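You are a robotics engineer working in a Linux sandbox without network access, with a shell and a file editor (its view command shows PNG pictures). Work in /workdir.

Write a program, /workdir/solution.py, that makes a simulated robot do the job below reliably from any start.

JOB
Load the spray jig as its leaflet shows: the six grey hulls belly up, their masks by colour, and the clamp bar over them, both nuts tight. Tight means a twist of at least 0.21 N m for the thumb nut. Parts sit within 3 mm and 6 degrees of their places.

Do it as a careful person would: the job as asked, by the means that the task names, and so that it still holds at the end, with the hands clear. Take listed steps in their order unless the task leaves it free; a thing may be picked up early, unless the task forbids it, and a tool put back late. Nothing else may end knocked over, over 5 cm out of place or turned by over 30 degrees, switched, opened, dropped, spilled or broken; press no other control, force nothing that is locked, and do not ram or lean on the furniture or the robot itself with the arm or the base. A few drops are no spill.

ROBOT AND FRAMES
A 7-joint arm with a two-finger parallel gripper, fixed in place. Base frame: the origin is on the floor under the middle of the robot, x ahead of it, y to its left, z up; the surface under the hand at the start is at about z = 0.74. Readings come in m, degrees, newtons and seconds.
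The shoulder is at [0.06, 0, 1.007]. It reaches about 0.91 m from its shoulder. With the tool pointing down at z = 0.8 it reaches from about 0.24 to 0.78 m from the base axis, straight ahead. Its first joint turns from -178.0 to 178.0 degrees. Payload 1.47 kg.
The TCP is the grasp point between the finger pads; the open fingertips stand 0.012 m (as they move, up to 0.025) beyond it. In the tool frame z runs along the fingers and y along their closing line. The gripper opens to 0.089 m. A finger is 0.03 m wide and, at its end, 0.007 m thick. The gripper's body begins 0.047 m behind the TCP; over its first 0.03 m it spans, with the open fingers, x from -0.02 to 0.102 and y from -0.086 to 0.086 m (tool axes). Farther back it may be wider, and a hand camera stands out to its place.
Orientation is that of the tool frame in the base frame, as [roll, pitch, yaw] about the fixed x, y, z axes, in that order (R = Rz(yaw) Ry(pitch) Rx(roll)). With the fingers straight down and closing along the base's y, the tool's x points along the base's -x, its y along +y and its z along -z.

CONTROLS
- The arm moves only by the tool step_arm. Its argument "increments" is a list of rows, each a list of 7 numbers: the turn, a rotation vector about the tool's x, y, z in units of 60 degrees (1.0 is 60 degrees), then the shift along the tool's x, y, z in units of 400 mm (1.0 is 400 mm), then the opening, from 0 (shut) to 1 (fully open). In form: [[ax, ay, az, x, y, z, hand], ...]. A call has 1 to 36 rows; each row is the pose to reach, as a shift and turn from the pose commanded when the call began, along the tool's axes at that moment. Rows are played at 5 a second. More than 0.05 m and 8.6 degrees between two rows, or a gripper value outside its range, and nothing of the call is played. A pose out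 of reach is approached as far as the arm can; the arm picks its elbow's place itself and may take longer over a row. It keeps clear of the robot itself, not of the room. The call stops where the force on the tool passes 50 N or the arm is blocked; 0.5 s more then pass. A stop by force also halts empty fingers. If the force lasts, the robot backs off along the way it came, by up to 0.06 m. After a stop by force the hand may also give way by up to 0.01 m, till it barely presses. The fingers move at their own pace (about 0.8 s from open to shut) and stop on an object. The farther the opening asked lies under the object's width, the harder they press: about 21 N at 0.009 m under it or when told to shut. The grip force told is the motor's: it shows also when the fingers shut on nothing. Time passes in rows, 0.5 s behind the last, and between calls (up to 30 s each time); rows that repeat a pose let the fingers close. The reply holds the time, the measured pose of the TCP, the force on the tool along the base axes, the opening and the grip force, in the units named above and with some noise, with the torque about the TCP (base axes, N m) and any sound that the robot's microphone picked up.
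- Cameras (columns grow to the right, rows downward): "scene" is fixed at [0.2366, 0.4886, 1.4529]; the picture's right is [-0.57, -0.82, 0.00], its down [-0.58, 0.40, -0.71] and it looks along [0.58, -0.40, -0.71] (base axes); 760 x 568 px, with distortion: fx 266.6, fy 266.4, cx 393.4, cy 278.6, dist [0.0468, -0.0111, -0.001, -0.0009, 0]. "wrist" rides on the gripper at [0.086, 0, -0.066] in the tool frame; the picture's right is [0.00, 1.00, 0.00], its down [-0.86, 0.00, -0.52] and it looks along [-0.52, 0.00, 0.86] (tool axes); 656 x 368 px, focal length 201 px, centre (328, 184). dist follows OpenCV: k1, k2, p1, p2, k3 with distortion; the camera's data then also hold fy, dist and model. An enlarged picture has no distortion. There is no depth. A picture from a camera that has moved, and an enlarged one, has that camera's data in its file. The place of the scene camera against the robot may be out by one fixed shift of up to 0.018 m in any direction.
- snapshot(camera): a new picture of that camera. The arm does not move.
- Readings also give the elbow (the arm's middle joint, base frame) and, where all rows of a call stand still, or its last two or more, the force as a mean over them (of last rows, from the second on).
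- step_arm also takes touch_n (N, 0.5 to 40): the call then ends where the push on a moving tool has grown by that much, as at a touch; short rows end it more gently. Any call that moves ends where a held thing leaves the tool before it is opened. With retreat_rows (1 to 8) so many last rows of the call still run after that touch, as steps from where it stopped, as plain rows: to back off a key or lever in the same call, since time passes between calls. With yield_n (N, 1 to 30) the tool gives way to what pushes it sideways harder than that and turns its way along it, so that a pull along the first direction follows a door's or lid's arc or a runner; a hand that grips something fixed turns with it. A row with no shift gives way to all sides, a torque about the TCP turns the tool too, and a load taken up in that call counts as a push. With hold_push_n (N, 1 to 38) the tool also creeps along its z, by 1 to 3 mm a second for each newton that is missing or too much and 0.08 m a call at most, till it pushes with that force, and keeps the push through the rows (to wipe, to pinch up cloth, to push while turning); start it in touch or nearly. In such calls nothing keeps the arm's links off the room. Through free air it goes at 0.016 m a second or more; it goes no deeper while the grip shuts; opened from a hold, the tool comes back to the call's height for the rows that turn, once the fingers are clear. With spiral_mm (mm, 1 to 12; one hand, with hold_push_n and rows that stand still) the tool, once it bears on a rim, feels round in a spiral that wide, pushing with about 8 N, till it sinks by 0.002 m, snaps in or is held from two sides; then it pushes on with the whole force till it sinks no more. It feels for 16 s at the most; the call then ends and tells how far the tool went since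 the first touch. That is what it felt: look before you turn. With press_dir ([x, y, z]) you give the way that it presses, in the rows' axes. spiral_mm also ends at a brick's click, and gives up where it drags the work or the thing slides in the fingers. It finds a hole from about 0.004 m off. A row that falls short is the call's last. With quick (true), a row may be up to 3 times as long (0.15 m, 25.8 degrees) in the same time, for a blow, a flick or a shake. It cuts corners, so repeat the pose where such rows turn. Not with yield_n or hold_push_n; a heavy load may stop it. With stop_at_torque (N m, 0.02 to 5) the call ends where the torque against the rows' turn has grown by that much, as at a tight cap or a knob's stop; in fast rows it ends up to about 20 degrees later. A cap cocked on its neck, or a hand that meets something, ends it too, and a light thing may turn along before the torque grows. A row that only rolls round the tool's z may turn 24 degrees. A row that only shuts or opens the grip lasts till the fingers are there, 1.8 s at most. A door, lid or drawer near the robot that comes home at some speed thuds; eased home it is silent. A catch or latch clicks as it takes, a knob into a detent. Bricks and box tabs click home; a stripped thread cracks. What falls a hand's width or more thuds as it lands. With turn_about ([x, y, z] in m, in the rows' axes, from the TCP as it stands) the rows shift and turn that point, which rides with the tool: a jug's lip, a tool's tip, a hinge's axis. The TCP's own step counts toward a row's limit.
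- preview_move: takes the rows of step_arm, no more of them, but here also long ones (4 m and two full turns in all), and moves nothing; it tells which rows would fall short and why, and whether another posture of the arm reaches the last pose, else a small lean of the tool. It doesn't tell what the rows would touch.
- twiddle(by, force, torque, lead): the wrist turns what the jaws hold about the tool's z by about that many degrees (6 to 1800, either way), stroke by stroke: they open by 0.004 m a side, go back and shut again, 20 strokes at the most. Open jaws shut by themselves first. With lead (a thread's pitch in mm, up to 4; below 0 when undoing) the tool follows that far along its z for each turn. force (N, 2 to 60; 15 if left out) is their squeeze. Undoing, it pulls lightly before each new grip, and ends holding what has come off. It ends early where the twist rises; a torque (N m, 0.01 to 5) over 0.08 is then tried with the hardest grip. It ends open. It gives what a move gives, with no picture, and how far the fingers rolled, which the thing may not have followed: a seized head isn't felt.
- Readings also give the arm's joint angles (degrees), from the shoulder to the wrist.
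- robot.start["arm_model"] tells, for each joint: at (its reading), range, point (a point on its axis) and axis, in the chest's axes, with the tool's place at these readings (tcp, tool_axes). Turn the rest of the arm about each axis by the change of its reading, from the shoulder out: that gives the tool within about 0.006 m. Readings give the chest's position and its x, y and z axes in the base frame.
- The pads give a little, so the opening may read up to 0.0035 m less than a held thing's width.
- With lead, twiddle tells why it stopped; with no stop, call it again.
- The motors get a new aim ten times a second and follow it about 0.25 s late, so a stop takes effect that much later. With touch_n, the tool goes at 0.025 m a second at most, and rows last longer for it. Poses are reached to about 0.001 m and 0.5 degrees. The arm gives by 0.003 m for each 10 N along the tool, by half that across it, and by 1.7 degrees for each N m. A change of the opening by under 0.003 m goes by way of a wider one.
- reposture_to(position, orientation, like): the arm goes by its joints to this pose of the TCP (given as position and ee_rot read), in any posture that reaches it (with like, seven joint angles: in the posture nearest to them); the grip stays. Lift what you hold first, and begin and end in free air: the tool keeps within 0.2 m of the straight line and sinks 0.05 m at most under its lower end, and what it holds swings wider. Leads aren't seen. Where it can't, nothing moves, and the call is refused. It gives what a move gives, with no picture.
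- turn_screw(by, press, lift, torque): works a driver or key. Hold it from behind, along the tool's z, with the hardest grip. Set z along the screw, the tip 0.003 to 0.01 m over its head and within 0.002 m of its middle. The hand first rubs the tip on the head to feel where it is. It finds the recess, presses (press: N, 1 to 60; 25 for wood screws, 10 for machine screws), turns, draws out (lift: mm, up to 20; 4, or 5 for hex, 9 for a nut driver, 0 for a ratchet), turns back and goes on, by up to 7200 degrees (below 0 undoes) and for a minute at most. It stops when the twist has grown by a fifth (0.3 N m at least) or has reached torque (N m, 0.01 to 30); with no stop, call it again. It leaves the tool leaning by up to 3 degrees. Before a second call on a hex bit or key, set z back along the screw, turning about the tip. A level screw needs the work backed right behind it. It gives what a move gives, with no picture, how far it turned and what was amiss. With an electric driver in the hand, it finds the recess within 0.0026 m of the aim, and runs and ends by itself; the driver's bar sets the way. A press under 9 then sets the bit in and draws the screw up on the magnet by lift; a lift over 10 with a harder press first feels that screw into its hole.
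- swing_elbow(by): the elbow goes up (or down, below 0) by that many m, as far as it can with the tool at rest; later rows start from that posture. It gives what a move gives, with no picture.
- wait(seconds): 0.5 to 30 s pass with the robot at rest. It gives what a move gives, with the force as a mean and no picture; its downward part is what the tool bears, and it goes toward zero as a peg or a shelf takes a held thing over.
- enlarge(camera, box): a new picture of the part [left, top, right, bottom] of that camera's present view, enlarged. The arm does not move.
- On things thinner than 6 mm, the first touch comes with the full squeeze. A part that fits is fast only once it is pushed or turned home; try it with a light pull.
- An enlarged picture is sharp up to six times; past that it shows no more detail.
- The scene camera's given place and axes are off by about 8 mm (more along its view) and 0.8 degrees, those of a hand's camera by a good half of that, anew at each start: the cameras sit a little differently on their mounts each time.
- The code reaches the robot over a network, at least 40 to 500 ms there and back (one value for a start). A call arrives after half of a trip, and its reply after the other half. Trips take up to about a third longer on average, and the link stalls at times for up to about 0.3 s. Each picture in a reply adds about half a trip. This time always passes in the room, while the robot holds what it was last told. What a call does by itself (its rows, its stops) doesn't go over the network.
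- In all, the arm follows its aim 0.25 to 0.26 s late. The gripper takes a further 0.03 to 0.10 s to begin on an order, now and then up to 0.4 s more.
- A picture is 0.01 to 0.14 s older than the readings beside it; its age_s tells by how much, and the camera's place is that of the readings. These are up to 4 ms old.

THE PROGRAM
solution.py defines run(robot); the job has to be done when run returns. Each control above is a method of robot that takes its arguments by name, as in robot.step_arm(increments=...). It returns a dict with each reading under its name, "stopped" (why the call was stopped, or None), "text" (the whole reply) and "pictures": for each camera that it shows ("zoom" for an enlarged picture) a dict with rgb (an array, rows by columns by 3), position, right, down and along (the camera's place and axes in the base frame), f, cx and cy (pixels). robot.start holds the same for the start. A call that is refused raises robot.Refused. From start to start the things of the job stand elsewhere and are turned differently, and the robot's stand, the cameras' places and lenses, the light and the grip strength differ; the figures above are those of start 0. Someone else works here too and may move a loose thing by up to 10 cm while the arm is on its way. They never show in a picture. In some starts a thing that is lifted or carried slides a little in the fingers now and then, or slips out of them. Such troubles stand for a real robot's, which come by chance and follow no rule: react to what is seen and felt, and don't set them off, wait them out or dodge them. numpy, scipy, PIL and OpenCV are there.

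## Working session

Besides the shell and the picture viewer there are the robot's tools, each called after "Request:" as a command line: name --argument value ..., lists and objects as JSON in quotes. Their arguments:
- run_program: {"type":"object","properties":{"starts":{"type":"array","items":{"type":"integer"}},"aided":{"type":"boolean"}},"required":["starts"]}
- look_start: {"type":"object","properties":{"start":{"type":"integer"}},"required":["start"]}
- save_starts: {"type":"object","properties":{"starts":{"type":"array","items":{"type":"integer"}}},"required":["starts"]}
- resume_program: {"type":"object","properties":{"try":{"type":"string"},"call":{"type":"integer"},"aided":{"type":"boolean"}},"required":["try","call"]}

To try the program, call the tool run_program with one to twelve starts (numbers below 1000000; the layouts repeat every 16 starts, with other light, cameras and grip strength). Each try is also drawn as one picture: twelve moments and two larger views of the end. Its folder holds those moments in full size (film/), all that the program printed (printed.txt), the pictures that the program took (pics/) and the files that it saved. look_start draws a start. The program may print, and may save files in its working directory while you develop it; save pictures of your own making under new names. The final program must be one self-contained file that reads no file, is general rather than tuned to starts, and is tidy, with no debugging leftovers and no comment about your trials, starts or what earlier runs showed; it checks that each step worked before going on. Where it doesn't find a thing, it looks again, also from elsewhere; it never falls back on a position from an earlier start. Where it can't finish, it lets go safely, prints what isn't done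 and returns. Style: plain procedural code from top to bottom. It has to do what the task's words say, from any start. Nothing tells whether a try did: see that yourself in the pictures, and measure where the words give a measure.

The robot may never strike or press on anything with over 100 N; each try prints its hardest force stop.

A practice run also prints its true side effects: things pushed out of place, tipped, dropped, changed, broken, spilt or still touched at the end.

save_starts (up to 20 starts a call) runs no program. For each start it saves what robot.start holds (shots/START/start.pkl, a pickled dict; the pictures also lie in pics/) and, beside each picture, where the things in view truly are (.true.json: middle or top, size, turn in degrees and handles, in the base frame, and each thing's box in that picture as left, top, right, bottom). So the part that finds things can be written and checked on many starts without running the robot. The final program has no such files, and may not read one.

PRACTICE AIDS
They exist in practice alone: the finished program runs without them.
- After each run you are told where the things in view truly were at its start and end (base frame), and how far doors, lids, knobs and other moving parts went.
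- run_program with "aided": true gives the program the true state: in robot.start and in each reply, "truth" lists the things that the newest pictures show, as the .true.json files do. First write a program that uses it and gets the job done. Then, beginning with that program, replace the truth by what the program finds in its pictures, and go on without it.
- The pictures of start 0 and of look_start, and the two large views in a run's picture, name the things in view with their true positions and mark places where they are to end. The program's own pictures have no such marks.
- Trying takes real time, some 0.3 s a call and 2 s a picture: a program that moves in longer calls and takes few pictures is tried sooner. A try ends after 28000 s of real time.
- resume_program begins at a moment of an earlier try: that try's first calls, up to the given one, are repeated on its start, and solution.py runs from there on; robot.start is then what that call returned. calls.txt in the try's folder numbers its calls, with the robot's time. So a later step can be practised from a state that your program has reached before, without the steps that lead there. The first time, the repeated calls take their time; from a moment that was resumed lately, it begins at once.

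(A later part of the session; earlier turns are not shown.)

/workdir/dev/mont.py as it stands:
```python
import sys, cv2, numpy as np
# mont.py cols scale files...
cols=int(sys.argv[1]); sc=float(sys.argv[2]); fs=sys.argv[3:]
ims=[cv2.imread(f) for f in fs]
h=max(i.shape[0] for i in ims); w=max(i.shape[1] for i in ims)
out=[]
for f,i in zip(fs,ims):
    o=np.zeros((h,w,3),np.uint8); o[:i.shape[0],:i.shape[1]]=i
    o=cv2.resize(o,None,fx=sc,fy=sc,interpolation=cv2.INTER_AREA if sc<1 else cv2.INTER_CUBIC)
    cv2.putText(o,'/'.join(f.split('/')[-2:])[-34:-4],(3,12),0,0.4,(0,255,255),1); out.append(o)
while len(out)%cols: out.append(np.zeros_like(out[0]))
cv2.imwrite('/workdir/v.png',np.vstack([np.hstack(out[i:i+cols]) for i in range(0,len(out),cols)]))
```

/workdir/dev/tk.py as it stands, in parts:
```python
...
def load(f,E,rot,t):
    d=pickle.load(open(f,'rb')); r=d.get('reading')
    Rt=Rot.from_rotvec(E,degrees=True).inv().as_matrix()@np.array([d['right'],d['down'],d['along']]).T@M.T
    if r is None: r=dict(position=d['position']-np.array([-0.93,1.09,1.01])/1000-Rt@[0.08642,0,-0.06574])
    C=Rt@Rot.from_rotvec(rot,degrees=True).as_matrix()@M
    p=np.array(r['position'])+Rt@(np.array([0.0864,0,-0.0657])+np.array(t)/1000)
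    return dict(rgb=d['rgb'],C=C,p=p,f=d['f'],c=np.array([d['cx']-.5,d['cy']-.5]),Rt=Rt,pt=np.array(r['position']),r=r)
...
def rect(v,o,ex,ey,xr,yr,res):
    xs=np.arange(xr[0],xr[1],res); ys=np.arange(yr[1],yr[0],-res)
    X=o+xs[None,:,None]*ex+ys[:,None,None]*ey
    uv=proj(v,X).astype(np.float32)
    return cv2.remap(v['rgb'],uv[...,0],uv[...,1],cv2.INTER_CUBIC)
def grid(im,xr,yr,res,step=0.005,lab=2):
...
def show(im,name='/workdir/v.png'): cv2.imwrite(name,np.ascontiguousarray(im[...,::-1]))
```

Request:
run_program --starts '[1,7,4,9]' --aided true

```text
start 1: the program ran to its end; ended at 378 s after 242 calls; force stops 0; side effects: none; picture: runs/010_start1/film.png
truly, at the start (base frame, m): spray jig middle [0.473, 0.01, 0.775], turned -90.0 degrees; primed hull middle [0.31, 0.326, 0.749], turned -99.0 degrees; primed hull middle [0.387, 0.341, 0.749], turned -105.0 degrees; primed hull middle [0.466, 0.328, 0.749], turned -91.0 degrees; primed hull middle [0.535, 0.329, 0.749], turned -79.0 degrees; primed hull middle [0.607, 0.361, 0.749], turned -84.0 degrees; primed hull middle [0.685, 0.346, 0.749], turned 92.0 degrees; spray mask middle [0.46, -0.325, 0.754], turned 91.0 degrees; spray mask middle [0.299, -0.28, 0.754], turned -91.0 degrees; spray mask middle [0.369, -0.327, 0.754], turned -85.0 degrees; spray mask middle [0.602, -0.304, 0.754], turned -94.0 degrees; spray mask middle [0.674, -0.337, 0.754], turned -90.0 degrees; spray mask middle [0.524, -0.334, 0.754], turned -89.0 degrees; clamp bar middle [0.367, 0.009, 0.758], turned -89.0 degrees; spacer sleeve middle [0.266, -0.025, 0.758], turned -41.0 degrees; thick washer middle [0.313, 0.033, 0.755], turned 91.0 degrees
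truly, at the end (base frame, m): spray jig middle [0.473, 0.01, 0.775], turned -90.0 degrees; primed hull middle [0.31, 0.326, 0.749], turned -99.0 degrees; primed hull middle [0.387, 0.341, 0.749], turned -105.0 degrees; primed hull middle [0.466, 0.328, 0.749], turned -91.0 degrees; primed hull middle [0.535, 0.329, 0.749], turned -79.0 degrees; primed hull middle [0.607, 0.361, 0.749], turned -84.0 degrees; spray mask middle [0.46, -0.325, 0.754], turned 91.0 degrees; spray mask middle [0.299, -0.28, 0.754], turned -91.0 degrees; spray mask middle [0.369, -0.327, 0.754], turned -85.0 degrees; spray mask middle [0.602, -0.304, 0.754], turned -94.0 degrees; spray mask middle [0.674, -0.337, 0.754], turned -90.0 degrees; spray mask middle [0.524, -0.334, 0.754], turned -89.0 degrees; clamp bar middle [0.473, 0.01, 0.793], turned -90.0 degrees; spacer sleeve middle [0.473, 0.222, 0.77], turned 37.0 degrees; thick washer middle [0.473, 0.223, 0.799], turned -179.0 degrees; spacer sleeve middle [0.472, -0.202, 0.77], turned 83.0 degrees

start 7: the program ran to its end; ended at 276 s after 181 calls; force stops 0; side effects: none; picture: runs/010_start7/film.png
truly, at the start (base frame, m): spray jig middle [0.469, 0.342, 0.775], turned -45.0 degrees; primed hull middle [0.151, 0.413, 0.749], turned 160.0 degrees; primed hull middle [0.158, 0.527, 0.749], turned 145.0 degrees; primed hull middle [0.251, 0.545, 0.749], turned -52.0 degrees; primed hull middle [0.292, 0.611, 0.749], turned -38.0 degrees; primed hull middle [0.301, 0.695, 0.749], turned -44.0 degrees; primed hull middle [0.383, 0.734, 0.749], turned -77.0 degrees; spray mask middle [0.73, 0.064, 0.754], turned 134.0 degrees; spray mask middle [0.597, -0.026, 0.754], turned -43.0 degrees; spray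 mask middle [0.645, 0.038, 0.754], turned -47.0 degrees; spray mask middle [0.798, 0.197, 0.754], turned -40.0 degrees; spray mask middle [0.86, 0.25, 0.754], turned -37.0 degrees; spray mask middle [0.742, 0.148, 0.754], turned -47.0 degrees; clamp bar middle [0.391, 0.264, 0.758], turned -45.0 degrees; spacer sleeve middle [0.212, 0.444, 0.758], turned -153.0 degrees; thick washer middle [0.335, 0.243, 0.755], turned 135.0 degrees
truly, at the end (base frame, m): spray jig middle [0.469, 0.342, 0.775], turned -45.0 degrees; primed hull middle [0.355, 0.455, 0.761], turned 45.0 degrees; primed hull middle [0.294, 0.396, 0.761], turned -47.0 degrees; primed hull middle [0.436, 0.374, 0.761], turned 42.0 degrees; primed hull middle [0.491, 0.318, 0.761], turned 45.0 degrees; primed hull middle [0.537, 0.273, 0.761], turned 45.0 degrees; primed hull middle [0.582, 0.229, 0.761], turned 45.0 degrees; spray mask middle [0.597, -0.026, 0.754], turned -43.0 degrees; spray mask middle [0.492, 0.319, 0.775], turned 45.0 degrees; spray mask middle [0.447, 0.364, 0.776], turned 45.0 degrees; spray mask middle [0.742, 0.148, 0.754], turned -47.0 degrees; clamp bar middle [0.391, 0.264, 0.758], turned -45.0 degrees; spacer sleeve middle [0.212, 0.444, 0.758], turned -153.0 degrees; thick washer middle [0.335, 0.243, 0.755], turned 135.0 degrees; spacer sleeve middle [0.536, 0.069, 0.758], turned 6.0 degrees; thick washer middle [0.371, 0.208, 0.755], turned 135.0 degrees

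start 4: the program ran to its end; ended at 286 s after 191 calls; force stops 0; side effects: none; picture: runs/010_start4/film.png
truly, at the start (base frame, m): spray jig middle [0.433, 0.377, 0.775], turned -45.0 degrees; primed hull middle [0.07, 0.529, 0.749], turned -62.0 degrees; primed hull middle [0.139, 0.573, 0.749], turned -46.0 degrees; primed hull middle [0.191, 0.608, 0.749], turned -44.0 degrees; primed hull middle [0.232, 0.658, 0.749], turned -40.0 degrees; primed hull middle [0.259, 0.737, 0.749], turned -46.0 degrees; primed hull middle [0.317, 0.787, 0.749], turned -64.0 degrees; spray mask middle [0.668, 0.131, 0.754], turned -47.0 degrees; spray mask middle [0.531, 0.047, 0.754], turned -49.0 degrees; spray mask middle [0.612, 0.085, 0.754], turned -42.0 degrees; spray mask middle [0.791, 0.221, 0.754], turned -35.0 degrees; spray mask middle [0.826, 0.292, 0.754], turned -45.0 degrees; spray mask middle [0.722, 0.17, 0.754], turned -47.0 degrees; clamp bar middle [0.356, 0.299, 0.758], turned -45.0 degrees; spacer sleeve middle [0.284, 0.592, 0.758], turned 35.0 degrees; thick washer middle [0.3, 0.279, 0.755], turned 135.0 degrees
truly, at the end (base frame, m): spray jig middle [0.433, 0.377, 0.775], turned -45.0 degrees; primed hull middle [0.321, 0.491, 0.761], turned 45.0 degrees; primed hull middle [0.365, 0.445, 0.761], turned 45.0 degrees; primed hull middle [0.412, 0.4, 0.761], turned 45.0 degrees; primed hull middle [0.454, 0.352, 0.761], turned 45.0 degrees; primed hull middle [0.501, 0.308, 0.761], turned 45.0 degrees; primed hull middle [0.546, 0.263, 0.761], turned 45.0 degrees; spray mask middle [0.531, 0.047, 0.754], turned -49.0 degrees; spray mask middle [0.612, 0.085, 0.754], turned -42.0 degrees; spray mask middle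 [0.442, 0.369, 0.775], turned 45.0 degrees; spray mask middle [0.411, 0.4, 0.775], turned 45.0 degrees; clamp bar middle [0.356, 0.299, 0.758], turned -45.0 degrees; spacer sleeve middle [0.284, 0.592, 0.758], turned 35.0 degrees; thick washer middle [0.3, 0.279, 0.755], turned 135.0 degrees; spacer sleeve middle [0.26, 0.313, 0.764], turned -92.0 degrees; thick washer middle [0.335, 0.243, 0.755], turned 135.0 degrees

start 9: the program ran to its end; ended at 260 s after 210 calls; force stops 8, the hardest at 72 N; side effects: none; picture: runs/010_start9/film.png
truly, at the start (base frame, m): spray jig middle [0.363, 0.377, 0.775], turned -45.0 degrees; primed hull middle [-0.022, 0.52, 0.749], turned -37.0 degrees; primed hull middle [0.091, 0.534, 0.749], turned -55.0 degrees; primed hull middle [0.151, 0.583, 0.749], turned -43.0 degrees; primed hull middle [0.173, 0.66, 0.749], turned -43.0 degrees; primed hull middle [0.206, 0.729, 0.749], turned -47.0 degrees; primed hull middle [0.275, 0.757, 0.749], turned -49.0 degrees; spray mask middle [0.608, 0.121, 0.754], turned -46.0 degrees; spray mask middle [0.49, 0.019, 0.754], turned 130.0 degrees; spray mask middle [0.614, 0.017, 0.754], turned 137.0 degrees; spray mask middle [0.696, 0.242, 0.754], turned -41.0 degrees; spray mask middle [0.802, 0.238, 0.754], turned -41.0 degrees; spray mask middle [0.639, 0.191, 0.754], turned -38.0 degrees; clamp bar middle [0.279, 0.296, 0.758], turned -44.0 degrees; spacer sleeve middle [0.071, 0.431, 0.758], turned -19.0 degrees; thick washer middle [0.223, 0.274, 0.755], turned 136.0 degrees
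truly, at the end (base frame, m): spray jig middle [0.375, 0.386, 0.775], turned -45.0 degrees; primed hull middle [0.263, 0.499, 0.761], turned 45.0 degrees; primed hull middle [0.308, 0.454, 0.761], turned 45.0 degrees; primed hull middle [0.352, 0.408, 0.761], turned 45.0 degrees; primed hull middle [0.397, 0.362, 0.761], turned 45.0 degrees; primed hull middle [0.131, 0.625, 0.749], turned -30.0 degrees; primed hull middle [0.275, 0.757, 0.749], turned -49.0 degrees; spray mask middle [0.608, 0.121, 0.754], turned -46.0 degrees; spray mask middle [0.49, 0.019, 0.754], turned 130.0 degrees; spray mask middle [0.614, 0.017, 0.754], turned 137.0 degrees; spray mask middle [0.696, 0.242, 0.754], turned -41.0 degrees; spray mask middle [0.802, 0.238, 0.754], turned -41.0 degrees; spray mask middle [0.639, 0.191, 0.754], turned -38.0 degrees; clamp bar middle [0.305, 0.355, 0.758], turned -45.0 degrees; spacer sleeve middle [0.071, 0.431, 0.758], turned -19.0 degrees; thick washer middle [0.249, 0.327, 0.755], turned 134.0 degrees
```

```bash
cd /workdir/runs; f(){ sed 's/  */ /g;s/stopped in row//;s/the force on the tool//;s/changed by as.*/touch/;s/\[ /[/g;s/ \]/]/g' ; }; cat 010_start1/log.txt | f | sed -n '/^bar above/,$p' | grep -v -E "hover|^grip" | sed 's/ e\[[^]]*\]//' | cut -c1-520
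```

```text
bar above t74 p[-0. -0.2 837.5] F[0. 1. -1.2] T[0.02 0. 0.06] w17.9 f21 q7 92 
down t78 p[0.4 0.4 811.4] F[-0.3 -0.3 0.5] T[-0.21 0.05 -0.04] w17.9 f21 q7 90  8:  touch
 gap 0.6
down t91 p[-22.8 -160.8 778.8] F[0.5 0.1 0.6] T[0. 0.02 -0.02] w33.6 f0 q7 17 
washer0 above t101 p[-212.4 0.4 841.1] F[0.4 -0.2 0.7] T[0.02 -0.04 -0.01] w22.0 f21 q7 -65 
down t104 p[-212.1 -0.1 822.4] F[-0.1 0. 0.8] T[-0.03 -0.03 0.01] w22.0 f21 q7 -67  6:  touch
 gap 0.7
down t114 p[27.4 -159.9 777.2] F[1. 0.6 -0.6] T[0. -0.02 0.01] w33.8 f0 q7 9 
washer1 above t125 p[212.3 0.4 841.9] F[0.8 1.2 -0.2] T[0.03 0. 0.01] w22.1 f21 q7 58 
down t127 p[212.4 0.4 821.1] F[-1.1 0.9 2.3] T[-0.01 -0.02 0.02] w22.1 f21 q7 56 
 gap -0.6
down t141 p[-85. -198.5 769.7] F[0.2 0.7 -0.2] T[0.02 0. 0.02] w42.1 f0 q7 32 
nut0 above t153 p[-211.7 0.3 843.5] F[0.2 -0.4 -0.9] T[-0.04 0. -0.04] w27.6 f21 q7 -133 
down t155 p[-212. 0.3 836.8] F[0.2 0.3 1.1] T[-0.01 0.01 -0.02] w27.6 f21 q7 -133  4:  touch
 gap 7.8
turn0 t158 p[-212.1 0.2 835.8] F[0.1 0.1 2.] T[-0.02 0.03 0.01] w27.6 f21 q7 126 
t: 158.1; position: [0.4732, 0.2221, 0.8358]; ee_rot: [179.9, 0.0, -103.9]; ft_force: [0.1, -0.1, 2.0]; torque: [-0.02, 0.03, 0.01]; width: 0.0276; finger_force: 21.4; joint angles: [53.3, 11.9, -25.5, 127.1, 7.7, 42.5, 126.5]; elbow: [0.1416, 0.0713, 1.2851]; joints allow a turn about the tool's z of: [50.0, -310.0]; chest position: [-0.0002, -0.0, 1.0071]; chest axes: [[1.0, 0.0, 0.0001], [0.0, 1.0, 0.0], [-0.0001, 0.0, 1.0]]
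turn1 t168 p[-211.9 0.1 835.7] F[0.3 -1. 3.6] T[0. -0.01 0.03] w27.8 f10 q7 128 
turn2 t178 p[-212.3 0.4 834.9] F[-2.8 -1.2 1.3] T[0.08 0.02 -0.02] w28.0 f10 q7 129 
turn3 t188 p[-212. 0.1 834.2] F[-3. 1. 1.8] T[0.06 0. 0.02] w27.8 f10 q7 131 
turn4 t198 p[-211.6 0.4 832.8] F[3.2 -2.3 2.2] T[-0.06 0.08 0.02] w28.2 f10 q7 130 
turn5 t209 p[-212. 0.1 832.4] F[-0.4 -2.6 2.4] T[0.01 0.05 0.01] w27.7 f10 q7 132 
turn6 t219 p[-212.5 0.1 832.] F[-2.5 -2.6 2.2] T[0.02 0.08 0.05] w28.4 f10 q7 132 
turn7 t229 p[-212.1 0.2 831.9] F[0.2 -0.9 2.4] T[0.01 0.01 -0.02] w27.4 f10 q7 132 
turn8 t236 p[-211.3 0.2 831.] F[-0.6 -0.2 0.8] T[0.04 0. 0.] w27.8 f9 q7 -81  4: the torque grew by the amount asked; the c
t: 236.5; position: [0.4732, 0.2213, 0.831]; ee_rot: [-179.9, 0.2, 113.8]; ft_force: [-0.2, 0.6, 0.8]; torque: [0.04, 0.0, 0.0]; width: 0.0278; finger_force: 9.3; joint angles: [7.3, 12.1, 21.2, 127.3, -6.8, 41.6, -80.6]; elbow: [0.1668, 0.0309, 1.2828]; joints allow a turn about the tool's z of: [260.0, -100.0]; chest position: [-0.0001, -0.0, 1.0071]; chest axes: [[1.0, 0.0, 0.0], [0.0, 1.0, 0.0], [0.0, 0.0, 1.0]];  4: the torque grew by the amount asked; the commanded pose is now the measured one
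twiddle t245 p[-212.1 0. 830.4] F[-0.1 0.4 1.1] T[0. 0.02 -0.01] w42.6 f0 q7 36 
t: 245.3; position: [0.473, 0.2221, 0.8304]; ee_rot: [-180.0, 0.0, -6.3]; ft_force: [0.4, 0.1, 1.1]; mean force: [0.0, 0.05, -0.02]; torque: [0.0, 0.02, -0.01]; width: 0.0426; finger_force: 0.3; joint angles: [20.0, 11.5, 8.4, 127.4, -2.5, 41.3, 36.4]; elbow: [0.1616, 0.0435, 1.2861]; chest position: [-0.0001, -0.0, 1.0071]; chest axes: [[1.0, 0.0, 0.0], [0.0, 1.0, 0.0], [0.0, 0.0, 1.0]]; fingers rolled: 120.0; strokes: 2
down t256 p[81.5 -156.5 775.3] F[-0.2 -0.3 -0.4] T[0.03 -0.01 -0.02] w42.3 f0 q7 -8 
nut1 above t270 p[212.4 0.1 842.9] F[0.6 0.1 0.2] T[0.02 0. 0.05] w28.1 f21 q7 -134 
down t271 p[211.9 -0.2 836.2] F[-0.5 -1.3 1.] T[0.02 0.01 -0.01] w28.1 f21 q7 -134  4:  touch
 gap 7.2
turn0 t275 p[212. -0.4 835.7] F[-0.4 -0.9 1.4] T[0.01 0. 0.01] w28.1 f21 q7 124 
t: 274.6; position: [0.4726, -0.202, 0.8357]; ee_rot: [-180.0, 0.1, -158.1]; ft_force: [-0.9, 0.4, 1.4]; torque: [0.01, 0.0, 0.01]; width: 0.0281; finger_force: 20.9; joint angles: [11.7, 11.7, -38.3, 129.2, 10.9, 42.1, 123.9]; elbow: [0.1638, -0.0149, 1.2852]; joints allow a turn about the tool's z of: [80.0, -300.0]; chest position: [-0.0001, -0.0, 1.0071]; chest axes: [[1.0, 0.0, 0.0], [0.0, 1.0, 0.0], [0.0, 0.0, 1.0]]
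turn1 t285 p[212. -0.1 836.1] F[-1.4 -0.4 2.1] T[0. 0.06 0.04] w28.3 f10 q7 126 
turn2 t295 p[212. -0. 835.5] F[0.2 -1. 3.1] T[0.01 0.01 0.05] w28.1 f10 q7 126 
turn3 t305 p[212.1 -0.3 835.3] F[-0.3 -1.4 2.7] T[0.01 0. 0.03] w27.2 f11 q7 127 
turn4 t315 p[212.1 -0.4 834.5] F[-0.9 -0.9 0.] T[-0.03 -0.04 -0.01] w27.8 f10 q7 126 
turn5 t325 p[212.3 -0.5 835.] F[-0.1 -0.7 3.5] T[0.02 -0.02 0.] w28.0 f10 q7 127 
turn6 t335 p[212.2 -0.6 835.1] F[2.5 -2.7 2.4] T[-0.05 0.05 0.01] w28.1 f10 q7 128 
turn7 t342 p[212.5 -0.3 838.6] F[0.2 0.5 1.1] T[0.01 -0.05 0.01] w23.9 f0 q7 -117  2: the held thing left the tool; the commande
t: 342.2; position: [0.4727, -0.2025, 0.8386]; ee_rot: [-179.9, 0.0, 90.3]; ft_force: [0.5, -0.2, 1.1]; torque: [0.01, -0.05, 0.01]; width: 0.0239; finger_force: 0.1; joint angles: [-23.6, 9.0, -2.5, 129.1, 0.5, 42.0, -116.9]; elbow: [0.1507, -0.0388, 1.2874]; joints allow a turn about the tool's z of: [300.0, -60.0]; chest position: [-0.0001, -0.0, 1.0071]; chest axes: [[1.0, 0.0, 0.0], [0.0, 1.0, 0.0], [0.0, 0.0, 1.0]];  2: the held thing left the tool; the commanded pose is now the measured one
slow t349 p[212.5 -0. 838.5] F[-0.4 -0.5 -0.9] T[0. 0. -0.02] w0.0 f18 q7 -26 
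slow t351 p[212.5 0.1 838.4] F[0.8 0.4 0.5] T[0.03 0.01 0.03] w0.0 f18 q7 -20 
slow t352 p[212.9 0.1 838.4] F[0.2 0.1 -0.1] T[0.02 -0.04 0.01] w0.0 f17 q7 -14 
slow t353 p[212.2 -0.1 838.3] F[-0.2 0.2 0.2] T[-0.02 0. 0.] w0.0 f17 q7 -8 
slow t354 p[212.2 -0.1 838.3] F[-0.6 0.3 -0.2] T[0. 0.01 -0.01] w0.0 f17 q7 -2 
slow t356 p[212.9 0.9 838.1] F[-0.7 0.1 0.] T[-0.03 0.02 -0.02] w0.0 f18 q7 4 
slow t357 p[212.5 0.4 839.] F[0.2 -0.1 -0.4] T[0.01 -0.01 0.02] w0.0 f17 q7 10 
slow t358 p[212.5 -0.2 838.2] F[-0.3 -0.9 0.] T[-0.02 0.02 -0.01] w0.0 f17 q7 16 
slow t360 p[212.5 -0.1 838.2] F[-0.1 0.2 0.1] T[0. -0.03 0.] w0.0 f17 q7 22 
slow t361 p[212.5 -0.2 838.2] F[0.7 0.4 -0.5] T[-0.01 0. -0.03] w0.0 f17 q7 27 
```

```bash
cd /workdir/runs; f(){ sed 's/  */ /g;s/stopped in row//;s/the force on the tool//;s/changed by as.*/touch/;s/\[ /[/g;s/ \]/]/g' ; }; for s in 7 4 9; do echo == $s; cat 010_start$s/log.txt | f | grep -v -E "^(hull. hover|down|grip|hull. above)| *\[-?0\.[0-9]+ -?0" | sed 's/ T\[[^]]*\]//' | cut -c1-140; done; grep -h -E "^grip" 010_start7/log.txt | f | cut -c1-90
```

```text
== 7
 gap 0.7
 gap -0.2
 gap 8.4
[-130.0, -25.8, 174.8, 114.3, 0.6, 39.9, -175.6] [0.1757, 0.1306, 1.2479] 85.0
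[-68.2, -24.3, 141.4, 115.7, 18.7, 47.2, -49.5] [0.0307, 0.1548, 1.2575] 88.9
 gap 0.1
 dz 0.34712511050949413
 gap 0.8
 dz 0.5471251105094721
 gap -0.0
 gap 4.732138120018159
 gap -0.8951293095501578
== 4
 gap 1.0
 gap 2.1
 gap 0.8
[-13.6, 59.0, 78.5, 109.0, -62.9, 70.7, -137.4] [0.321, -0.0119, 1.1479] 84.3
[21.2, 39.4, 69.2, 110.3, -42.5, 61.3, -6.2] [0.2256, 0.1168, 1.2235] 88.3
 gap -0.2
 dz -1.6642166146555448
 gap -0.2
 dz -1.9642166146555118
 gap 1.1
 gap -0.9678618799817684
 gap 6.904870690449871
== 9
 gap 1.0
 gap 0.1
 gap -0.2
[-13.2, 47.7, 76.6, 119.9, -55.6, 61.0, -132.6] [0.2946, -0.0023, 1.1962] 86.2
[34.2, 30.6, 59.8, 112.6, -32.4, 55.5, -5.0] [0.1771, 0.136, 1.2421] 89.9
 gap 1.0
 dz 0.7471251105094501
 gap -13.5
 dz 17.34712511050951
 gap -0.5
 gap 99.2321381200183
 gap 66.2048706904499
grip t25 p[-275.28 -175.15 769.2] F[-0.28 -0.57 1.2] T[-0.01 -0.03 0.] w41.0 f24 q7 -92 e[
grip t47 p[-350.44 -89.52 768.1] F[-0.71 0.42 -0.6] T[-0.03 0.02 0.] w41.0 f24 q7 -80 e[-0
grip t71 p[-297.27 -10.18 768.6] F[-0.99 -1.13 0.3] T[-0.02 0. -0.04] w41.1 f25 q7 -73 e[0
grip t102 p[-314.8 65.76 768.5] F[-0. 0.42 -0.2] T[-0.01 -0.03 0.02] w40.9 f25 q7 -86 e[0.
grip t155 p[-341.6 4.31 769.4] F[0. -0.71 0.7] T[-0.02 0.04 -0.02] w40.6 f25 q7 -77 e[0.64
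grip t200 p[-341.18 2.19 768.4] F[-0.35 -0.07 1.] T[-0.01 -0.01 0.02] w40.7 f25 q7 -44 e[-
grip t233 p[342.24 202.37 781.7] F[0.21 -0.49 0.1] T[0.01 -0.05 -0.03] w18.0 f25 q7 -80 e[
grip t258 p[336.3 124.59 781.2] F[-0.28 0.14 -0.3] T[0.02 -0.02 0.01] w17.8 f25 q7 -84 e[0
```

```bash
cd /workdir/runs; f(){ sed 's/  */ /g;s/stopped in row//;s/the force on the tool//;s/changed by as.*/touch/;s/\[ /[/g;s/ \]/]/g' ; }; for s in 4 9; do echo == $s; cat 010_start$s/log.txt | f | grep -E "^(drag|touch|fetch|above|\[-?[0-9][0-9])" | sed 's/ T\[[^]]*\]//' | cut -c1-170; done; sed -n '/^dragged/,$p' 010_start9/log.txt | f | cut -c1-170 | head -24; python ../dev/mont.py 4 0.6 010_start7/hull1_above.png 010_start7/hull1_placed.png 010_start7/hull2_above.png 010_start7/hull2_placed.png 010_start7/drag5_{a,b,c}.png 010_start7/fetch0_b.png 010_start4/drag5_{a,b,c}.png 010_start4/fetch1_c.png 010_start9/drag4_{a,b,c}.png 010_start9/hull4_hover.png 010_start1/nut1_{above,k0,k4,end}.png 010_start1/nut0_{k4,end}.png 010_start1/bar_far.png 010_start1/washer1_placed.png
```

```text
== 4
[-13.6, 59.0, 78.5, 109.0, -62.9, 70.7, -137.4] [0.321, -0.0119, 1.1479] 84.3
[21.2, 39.4, 69.2, 110.3, -42.5, 61.3, -6.2] [0.2256, 0.1168, 1.2235] 88.3
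[48.9, 20.8, 34.0, 112.5, -14.7, 50.9, -24.4] [0.1326, 0.1289, 1.2647] 89.9 None [-0.3 -0.1 0.86]
draghover t138 p[-377.45 118.94 807.5] F[0.49 0.21 -0.6] w0.0 f18 q7 -12 e[-1.8 -1.57 0.64 -0.03 0.2 0.] 
touch t141 p[-376.18 119.78 775.2] F[-0.57 -0.28 1.2] w0.0 f18 q7 -9 e[-1.8 -1.57 0.64 -0.03 0.2 0.]  1:  touch
dragged t145 p[-338.14 -11.17 774.9] F[-1.41 0.85 3.6] w0.0 f18 q7 25 e[0.45 0.57 -0.3 0.2 0.03 -0.1] 
draghover t188 p[-370.17 197.07 806.3] F[0.28 -0.28 0.4] w0.0 f17 q7 -32 e[-0.17 0.2 -0.56 -0.23 0.16 -0.1] 
touch t191 p[-370.38 198.41 774.9] F[0.14 -0.57 1.1] w0.0 f17 q7 -31 e[-0.17 0.2 -0.56 -0.23 0.16 -0.1]  1:  touch
dragged t196 p[-336.79 -7.85 774.8] F[0.35 1.06 4.3] w0.0 f18 q7 26 e[1.65 1.63 -0.1 0.49 0.09 -0.3] 
fetchhover t236 p[338.28 207.89 821.1] F[0.14 -0.42 0.7] w33.5 f0 q7 -75 e[0.28 -0.64 0.13 -0.2 -0.14 -0.04] 
above t252 p[-24.4 1.2 813.4] F[0.07 -0.21 -0.7] w17.9 f24 q7 -134 e[-1.65 1.2 -0.57 -0.14 0. 0.14] 
fetchhover t264 p[364.94 136.68 820.9] F[0.35 -0.21 0.] w34.5 f0 q7 -79 e[0.41 -0.04 -0.9 0.3 0.05 -0.1] 
above t280 p[37.9 -0.14 815.7] F[0.64 0.21 -1.2] w18.2 f24 q7 -130 e[-0.3 -0.14 0.9 -0.08 -0.1 -0.04] 
== 9
[-13.2, 47.7, 76.6, 119.9, -55.6, 61.0, -132.6] [0.2946, -0.0023, 1.1962] 86.2
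[34.2, 30.6, 59.8, 112.6, -32.4, 55.5, -5.0] [0.1771, 0.136, 1.2421] 89.9
[63.6, 18.5, 25.8, 114.0, -10.5, 49.6, -20.1] [0.1025, 0.131, 1.2681] 91.3 None [-0.3 -0.1 0.86]
draghover t124 p[-357.44 129.9 810.3] F[-0.28 -0.85 -0.2] w0.0 f20 q7 -106 e[0.36 -0.1 -0.45 -0.17 -0.12 0.03] 
touch t127 p[-357.23 129.12 781.5] F[0.42 0.57 1.6] w0.0 f22 q7 -99 e[0.36 -0.1 -0.45 -0.17 -0.12 0.03]  1:  touch
dragged t131 p[-336.51 -7.42 782.9] F[0.28 -0.28 0.3] w0.0 f22 q7 -31 e[0.8 1.34 0.4 0.31 0.01 -0.07] 
draghover t171 p[-327.74 180.81 816.9] F[-0.35 0.64 -0.6] w0.0 f22 q7 -129 e[1.07 -17.78 6.15 0.4 0.04 0.13] 
touch t173 p[-327.89 183.49 798.1] F[0.49 0.35 0.3] w0.0 f22 q7 -127 e[0.93 -15.09 23.35 0.69 0.11 0.13] 
dragged t178 p[-332.84 -38.82 821.2] F[-0. 0.28 -1.1] w0.0 f22 q7 -60 e[4.12 -15.84 22.1 0.69 0.11 0.13] 
fetchhover t219 p[393.36 -2.76 882.8] F[0.21 -0.35 -0.1] w34.3 f0 q7 -176 e[-15.99 -205.66 61.83 -2.1 -0.11 -2.1] 
above t228 p[374.84 -84.78 910.4] F[-0.21 0.35 0.1] w0.1 f22 q7 -175 e[397.58 -84.78 96.43 -2.63 -1.15 -86.21] 
fetchhover t244 p[716.51 -220.26 868.5] F[0.07 0.07 -0.1] w33.8 f0 q7 -158 e[385.15 -354.08 46.7 -2.73 -0.68 -74.38] 
above t254 p[550.41 -42.85 871.2] F[0. -0.42 -0.2] w0.0 f22 q7 -176 e[512.21 -42.85 56.4 -1.45 -1.44 -112.61] 
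dragged t131 p[-336.51 -7.42 782.9] F[0.28 -0.28 0.3] T[-0.01 -0.02 0.03] w0.0 f22 q7 -31 e[0.8 1.34 0.4 0.31 0.01 -0.07] 
[[-0.16 -0. 90. 0.76 0.]
 [-0.1 -0. 90. 0.76 0.]
 [-0.03 0. 90. 0.76 0.]
 [0.03 0. 90. 0.76 0.]
 [-0.34 0.01 15. 0.75 0.]
 [-0.33 0.21 -4. 0.75 0.]]
hull4 hover t140 p[-341.04 -9.83 845.5] F[-0.71 0.71 -1.4] T[0.02 0.01 0.01] w53.9 f0 q7 -176 e[-1.63 -21.14 37. 1.28 19.01 -37.94] 
down t140 p[-339.84 -10.47 844.5] F[0.92 -0.07 0.] T[-0.01 -0.03 0.] w53.9 f0 q7 -176 e[-0.42 -21.78 76. 1.28 19.01 -37.94] 
grip t142 p[-339.84 -10.47 844.5] F[-0.64 0.49 -0.2] T[-0.02 0.02 0.01] w0.1 f22 q7 -176 e[-0.42 -21.78 76. 1.28 19.01 -37.94] 
hull4 above t156 p[60.95 -150.9 766.9] F[2.12 -4.53 4.] T[-0.04 0.01 -0.01] w0.1 f0 q7 42 e[-46.36 -209.45 -56.5 0.89 13.69 -26.94]  3:  passed its limit at 
down t157 p[60.67 -151.18 767.] F[1.63 -2.9 0.4] T[-0.08 0.02 0.] w0.1 f0 q7 43 e[-46.36 -209.45 -56.5 0.89 13.69 -26.94]  3:  touch
 gap -13.5
draghover t171 p[-327.74 180.81 816.9] F[-0.35 0.64 -0.6] T[0.05 -0.01 0.06] w0.0 f22 q7 -129 e[1.07 -17.78 6.15 0.4 0.04 0.13] 
[[-0.34 0.01 15. 0.75 0.]
 [0.03 0.01 90. 0.76 0.]
 [-0.03 0.01 90. 0.76 0.]
 [-0.16 0.02 90. 0.76 0.]
 [-0.09 0.02 90. 0.76 0.]
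 [-0.33 0.21 -4. 0.75 0.]]
touch t173 p[-327.89 183.49 798.1] F[0.49 0.35 0.3] T[-0.05 -0.02 0.] w0.0 f22 q7 -127 e[0.93 -15.09 23.35 0.69 0.11 0.13] 
 dz 17.34712511050951
dragged t178 p[-332.84 -38.82 821.2] F[-0. 0.28 -1.1] T[0.01 -0.02 0.01] w0.0 f22 q7 -60 e[4.12 -15.84 22.1 0.69 0.11 0.13] 
[[-0.34 0.01 15. 0.75 0.]
```

View /workdir/v.png

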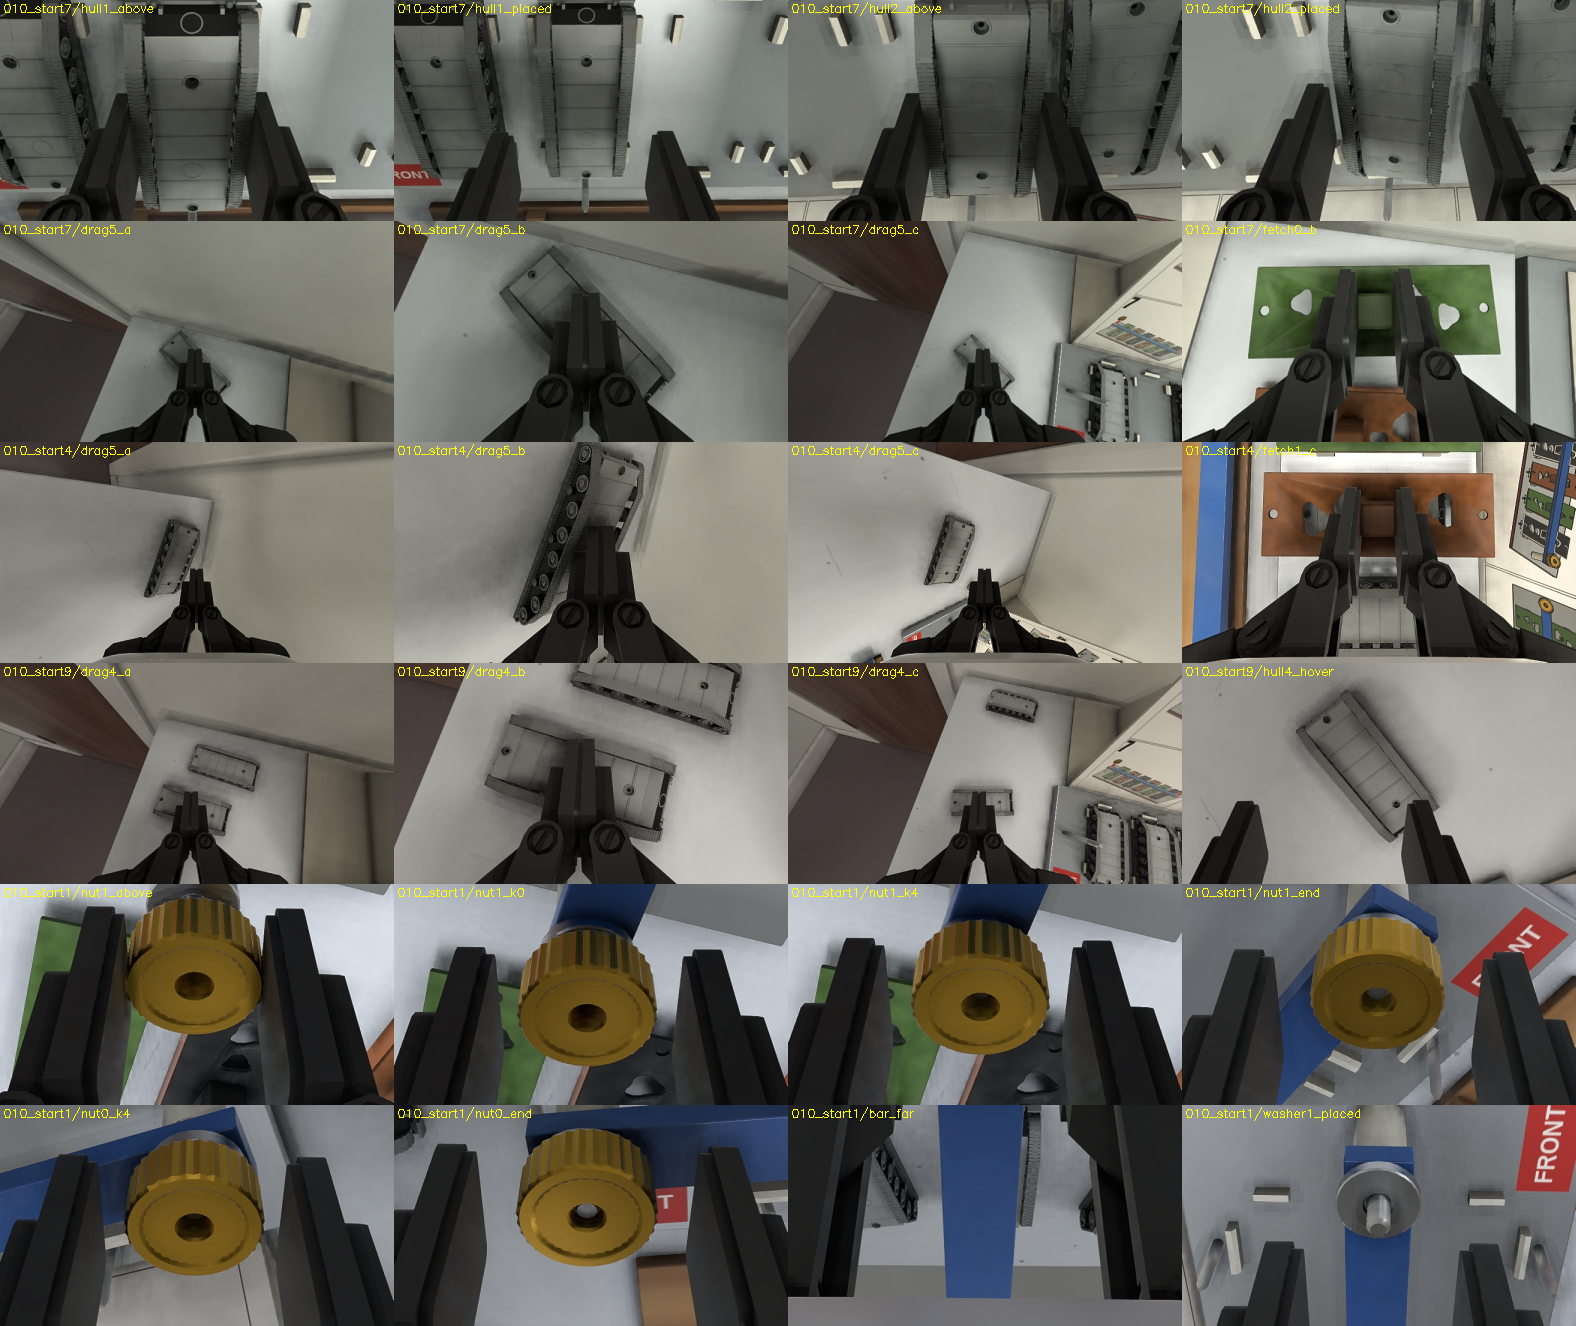

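```bash
cd /workdir/runs/010_start7; python - <<'E'
import pickle,glob,numpy as np
L=[]
for f in glob.glob('*.pkl'):
    d=pickle.load(open(f,'rb')); L.append((d['reading']['t'],f[:-4],d))
a=np.radians(-45);R=np.array([[np.cos(a),-np.sin(a)],[np.sin(a),np.cos(a)]])
for t,f,d in sorted(L,key=lambda x:x[0])[:16]:
    print(t,f,[(*np.round((np.array(x['centre'][:2])-[.469,.342])@R*1000).astype(int).tolist(),int(x['centre'][2]*1000),int(x['yaw']+45),x['tilt']) for x in d['truth'] or [] if 'hull' in x['name']])
s=pickle.load(open('/workdir/shots/1/start.pkl','rb')); print(s['arm_model'])
E
cd /workdir/dev; cat > w2.py <<'E'
from tk import *
ims=[]
for k in range(5):
    d=pickle.load(open(f'/workdir/runs/010_start1/hand{k}.pkl','rb')); r=d['reading']
    v=dict(rgb=d['rgb'],C=np.array([d['right'],d['down'],d['along']]).T,p=d['position'],f=d['f'],c=np.array([d['cx']-.5,d['cy']-.5]))
    R=Rot.from_euler('xyz',r['ee_rot'],degrees=True).as_matrix(); xr=(-0.12,0.12); yr=(-0.04,0.3); res=0.00075
    ims.append(grid(rect(v,np.array(r['position']),R[:,0 if k==0 else 1],-R[:,2],xr,yr,res),xr,yr,res,0.02,2)[:450,:318])
show(np.hstack(ims))
E
python w2.py
```

```text
14.1 left [(-275, -175, 749, 205, 0), (-351, -89, 749, 190, 0), (-298, -11, 749, -7, 0), (-315, 65, 749, 7, 0), (-368, 131, 749, 1, 0), (-338, 216, 749, -32, 0)]
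20.9 hull0_hover [(-275, -175, 749, 205, 0), (-351, -89, 749, 190, 0), (-298, -11, 749, -7, 0), (-315, 65, 749, 7, 0), (-368, 131, 749, 1, 0), (-338, 216, 749, -32, 0)]
32.7 hull0_above [(-160, 0, 772, 90, 0), (-351, -89, 749, 190, 0), (-298, -11, 749, -7, 0), (-315, 65, 749, 7, 0), (-368, 131, 749, 1, 0), (-338, 216, 749, -32, 0)]
36.9 hull0_placed [(-161, -1, 761, 90, 0), (-351, -89, 749, 190, 0), (-298, -11, 749, -7, 0), (-315, 65, 749, 7, 0), (-368, 131, 749, 1, 0), (-338, 216, 749, -32, 0)]
42.9 hull1_hover [(-161, -1, 761, 90, 0), (-351, -89, 749, 190, 0), (-298, -11, 749, -7, 0), (-315, 65, 749, 7, 0), (-368, 131, 749, 1, 0), (-338, 216, 749, -32, 0)]
55.3 hull1_above [(-161, -1, 761, 90, 0), (-95, -1, 773, 90, 0), (-298, -11, 749, -7, 0), (-315, 65, 749, 7, 0), (-368, 131, 749, 1, 0), (-338, 216, 749, -32, 0)]
59.5 hull1_placed [(-161, -1, 761, 90, 0), (-95, 1, 761, 90, 0), (-298, -11, 749, -7, 0), (-315, 65, 749, 7, 0), (-368, 131, 749, 1, 0), (-338, 216, 749, -32, 0)]
67.0 hull2_hover [(-161, -1, 761, 90, 0), (-95, 1, 761, 90, 0), (-298, -11, 749, -7, 0), (-315, 65, 749, 7, 0), (-368, 131, 749, 1, 0), (-338, 216, 749, -32, 0)]
81.2 hull2_above [(-161, -1, 761, 90, 0), (-95, 1, 761, 90, 0), (-42, -1, 770, 85, 2), (-315, 65, 749, 7, 0), (-368, 131, 749, 1, 0), (-338, 216, 749, -32, 0)]
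85.0 hull2_placed [(-161, -1, 761, 90, 0), (-96, 0, 761, 90, 0), (-40, -1, 764, 86, 8), (-315, 65, 749, 7, 0), (-368, 131, 749, 1, 0), (-338, 216, 749, -32, 0)]
98.0 hull3_hover [(-161, -1, 761, 90, 0), (-162, -86, 761, -2, 90), (-46, -1, 761, 87, 0), (-315, 65, 749, 7, 0), (-368, 131, 749, 1, 0), (-338, 216, 749, -32, 0)]
119.5 hull3_above [(-161, -1, 761, 90, 0), (-162, -86, 761, -2, 90), (-46, -1, 761, 87, 0), (32, -2, 773, 90, 0), (-368, 131, 749, 1, 0), (-338, 216, 749, -32, 0)]
123.9 hull3_placed [(-161, -1, 761, 90, 0), (-162, -86, 761, -2, 90), (-46, -1, 761, 87, 0), (33, -1, 761, 90, 0), (-368, 131, 749, 1, 0), (-338, 216, 749, -32, 0)]
136.1 drag4_a [(-161, -1, 761, 90, 0), (-162, -86, 761, -2, 90), (-46, -1, 761, 87, 0), (33, -1, 761, 90, 0), (-368, 131, 749, 1, 0), (-338, 216, 749, -32, 0)]
138.6 drag4_b [(-161, -1, 761, 90, 0), (-162, -86, 761, -2, 90), (-46, -1, 761, 87, 0), (33, -1, 761, 90, 0), (-369, 132, 749, 1, 0), (-338, 216, 749, -32, 0)]
138.6 drag4_s [(-161, -1, 761, 90, 0), (-162, -86, 761, -2, 90), (-46, -1, 761, 87, 0), (33, -1, 761, 90, 0), (-369, 132, 749, 1, 0), (-338, 216, 749, -32, 0)]
{'at': [70.67, -37.36, -37.56, 135.88, -22.37, 76.36, -135.22], 'range': [[-175.0, 175.0], [-116.0, 118.0], [-175.0, 175.0], [-3.0, 181.0], [-175.0, 175.0], [-95.0, 178.0], [-175.0, 175.0]], 'point': [[0.06, 0.0, 0.0], [0.06, 0.0, 0.0], [0.0011, -0.1678, 0.2329], [0.0423, -0.1472, 0.2581], [0.3113, 0.0783, 0.247], [0.3113, 0.0783, 0.247], [0.3653, 0.1318, 0.15]], 'axis': [[0.0, 0.0, 1.0], [-0.9436, 0.3311, 0.0], [-0.2009, -0.5726, 0.7948], [-0.5877, 0.7196, 0.3699], [0.6898, 0.6845, -0.2358], [-0.7044, 0.7098, 0.0], [-0.0001, 0.0, -1.0]], 'slides': [False, False, False, False, False, False, False], 'tcp': [0.3653, 0.1318, 0.0002], 'tool_axes': [[-1.0, 0.0, 0.0001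], [0.0, 1.0, 0.0], [-0.0001, 0.0, -1.0]]}
```

View /workdir/v.png

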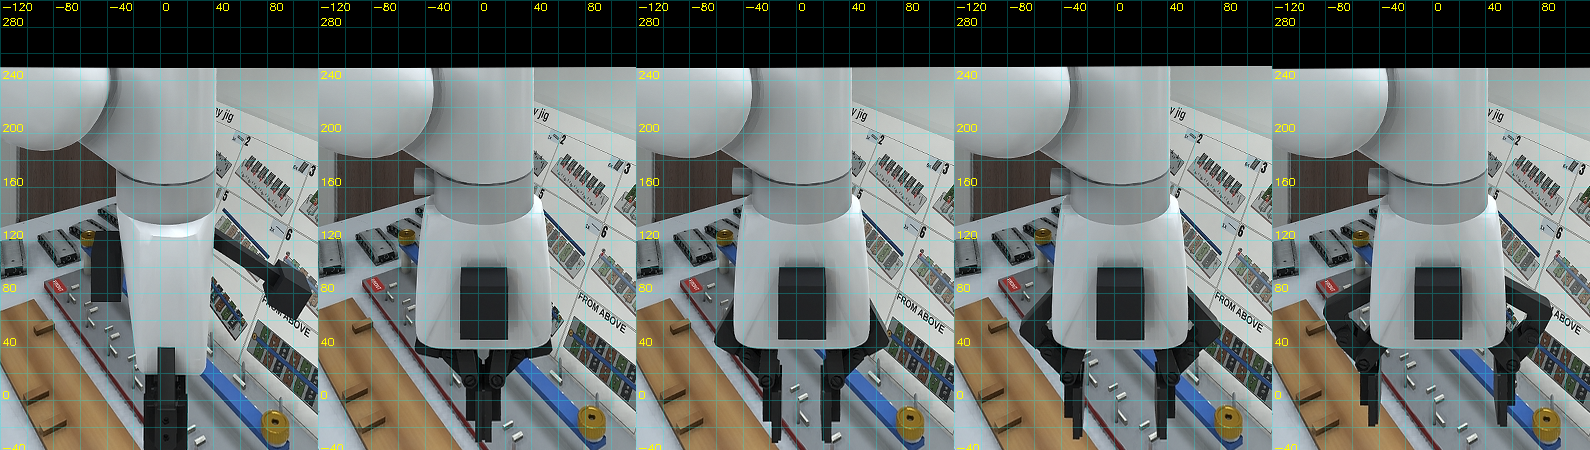

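```bash
cd /workdir/runs/010_start4; python - <<'E'
import pickle,glob,numpy as np
a=np.radians(-45);R=np.array([[np.cos(a),-np.sin(a)],[np.sin(a),np.cos(a)]])
for f in 'fetch0_a fetch0_b fetch0_c fetch0_d fetch1_a fetch1_b fetch1_c fetch1_d'.split():
    d=pickle.load(open(f+'.pkl','rb')); r=d['reading']
    print(f,np.round((np.array(r['position'][:2])-[.433,.377])@R*1000,1),r['position'][2],[round(x) for x in r['joint angles']],[(*np.round((np.array(x['centre'][:2])-[.433,.377])@R*1000).astype(int).tolist(),int(x['centre'][2]*1000),int(x['yaw']+45),x['tilt']) for x in d['truth'] or [] if 'mask' in x['name'] and np.hypot(*(np.array(x['centre'][:2])-r['position'][:2]))<.04])
s=pickle.load(open('/workdir/shots/1/start.pkl','rb'))['arm_model']
P=np.array(s['point']);A=np.array(s['axis'])
def foot(i,p): return P[i]+A[i]*((p-P[i])@A[i])
print(np.linalg.norm(P[3]-P[0]),np.linalg.norm(P[4]-P[3]),np.linalg.norm(foot(6,P[5])-P[5]),np.linalg.norm(foot(6,P[5])-s['tcp']),np.linalg.norm(foot(4,P[3])-P[3]),np.linalg.norm(foot(2,P[3])-P[3]))
E
cd ..; python ../dev/mont.py 4 0.6 010_start4/fetch{0,1}_{a,b,c,d}.png
```

```text
fetch0_a [338.3 207.9] 0.8211 [27, 61, -14, 63, 69, 28, -75] [(338, 218, 754, 0, 0)]
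fetch0_b [337.2 211.9] 0.8299 [28, 61, -16, 62, 69, 30, -74] [(337, 221, 804, 0, 0)]
fetch0_c [-24.4   1.2] 0.8134 [32, 32, 0, 105, 49, 66, -134] [(-33, 1, 787, 90, 0)]
fetch0_d [-21.8  -2.3] 0.863 [31, 26, 1, 106, 47, 69, -130] [(-32, 1, 775, 90, 0)]
fetch1_a [364.9 136.7] 0.8209 [21, 54, -13, 71, 56, 40, -79] [(363, 143, 754, 10, 0)]
fetch1_b [363.2 135.3] 0.8311 [22, 53, -15, 71, 56, 42, -78] [(362, 144, 805, 10, 0)]
fetch1_c [37.9 -0.1] 0.8157 [31, 30, -2, 104, 40, 63, -130] [(28, 0, 789, 90, 0)]
fetch1_d [36.9 -0.3] 0.8635 [30, 26, -2, 104, 37, 67, -126] [(12, 1, 775, 90, 22)]
0.2976520451802742 0.3511900625017741 0.07602169206824802 0.2467946001906029 0.07749068242235407 0.05250560057689534
```

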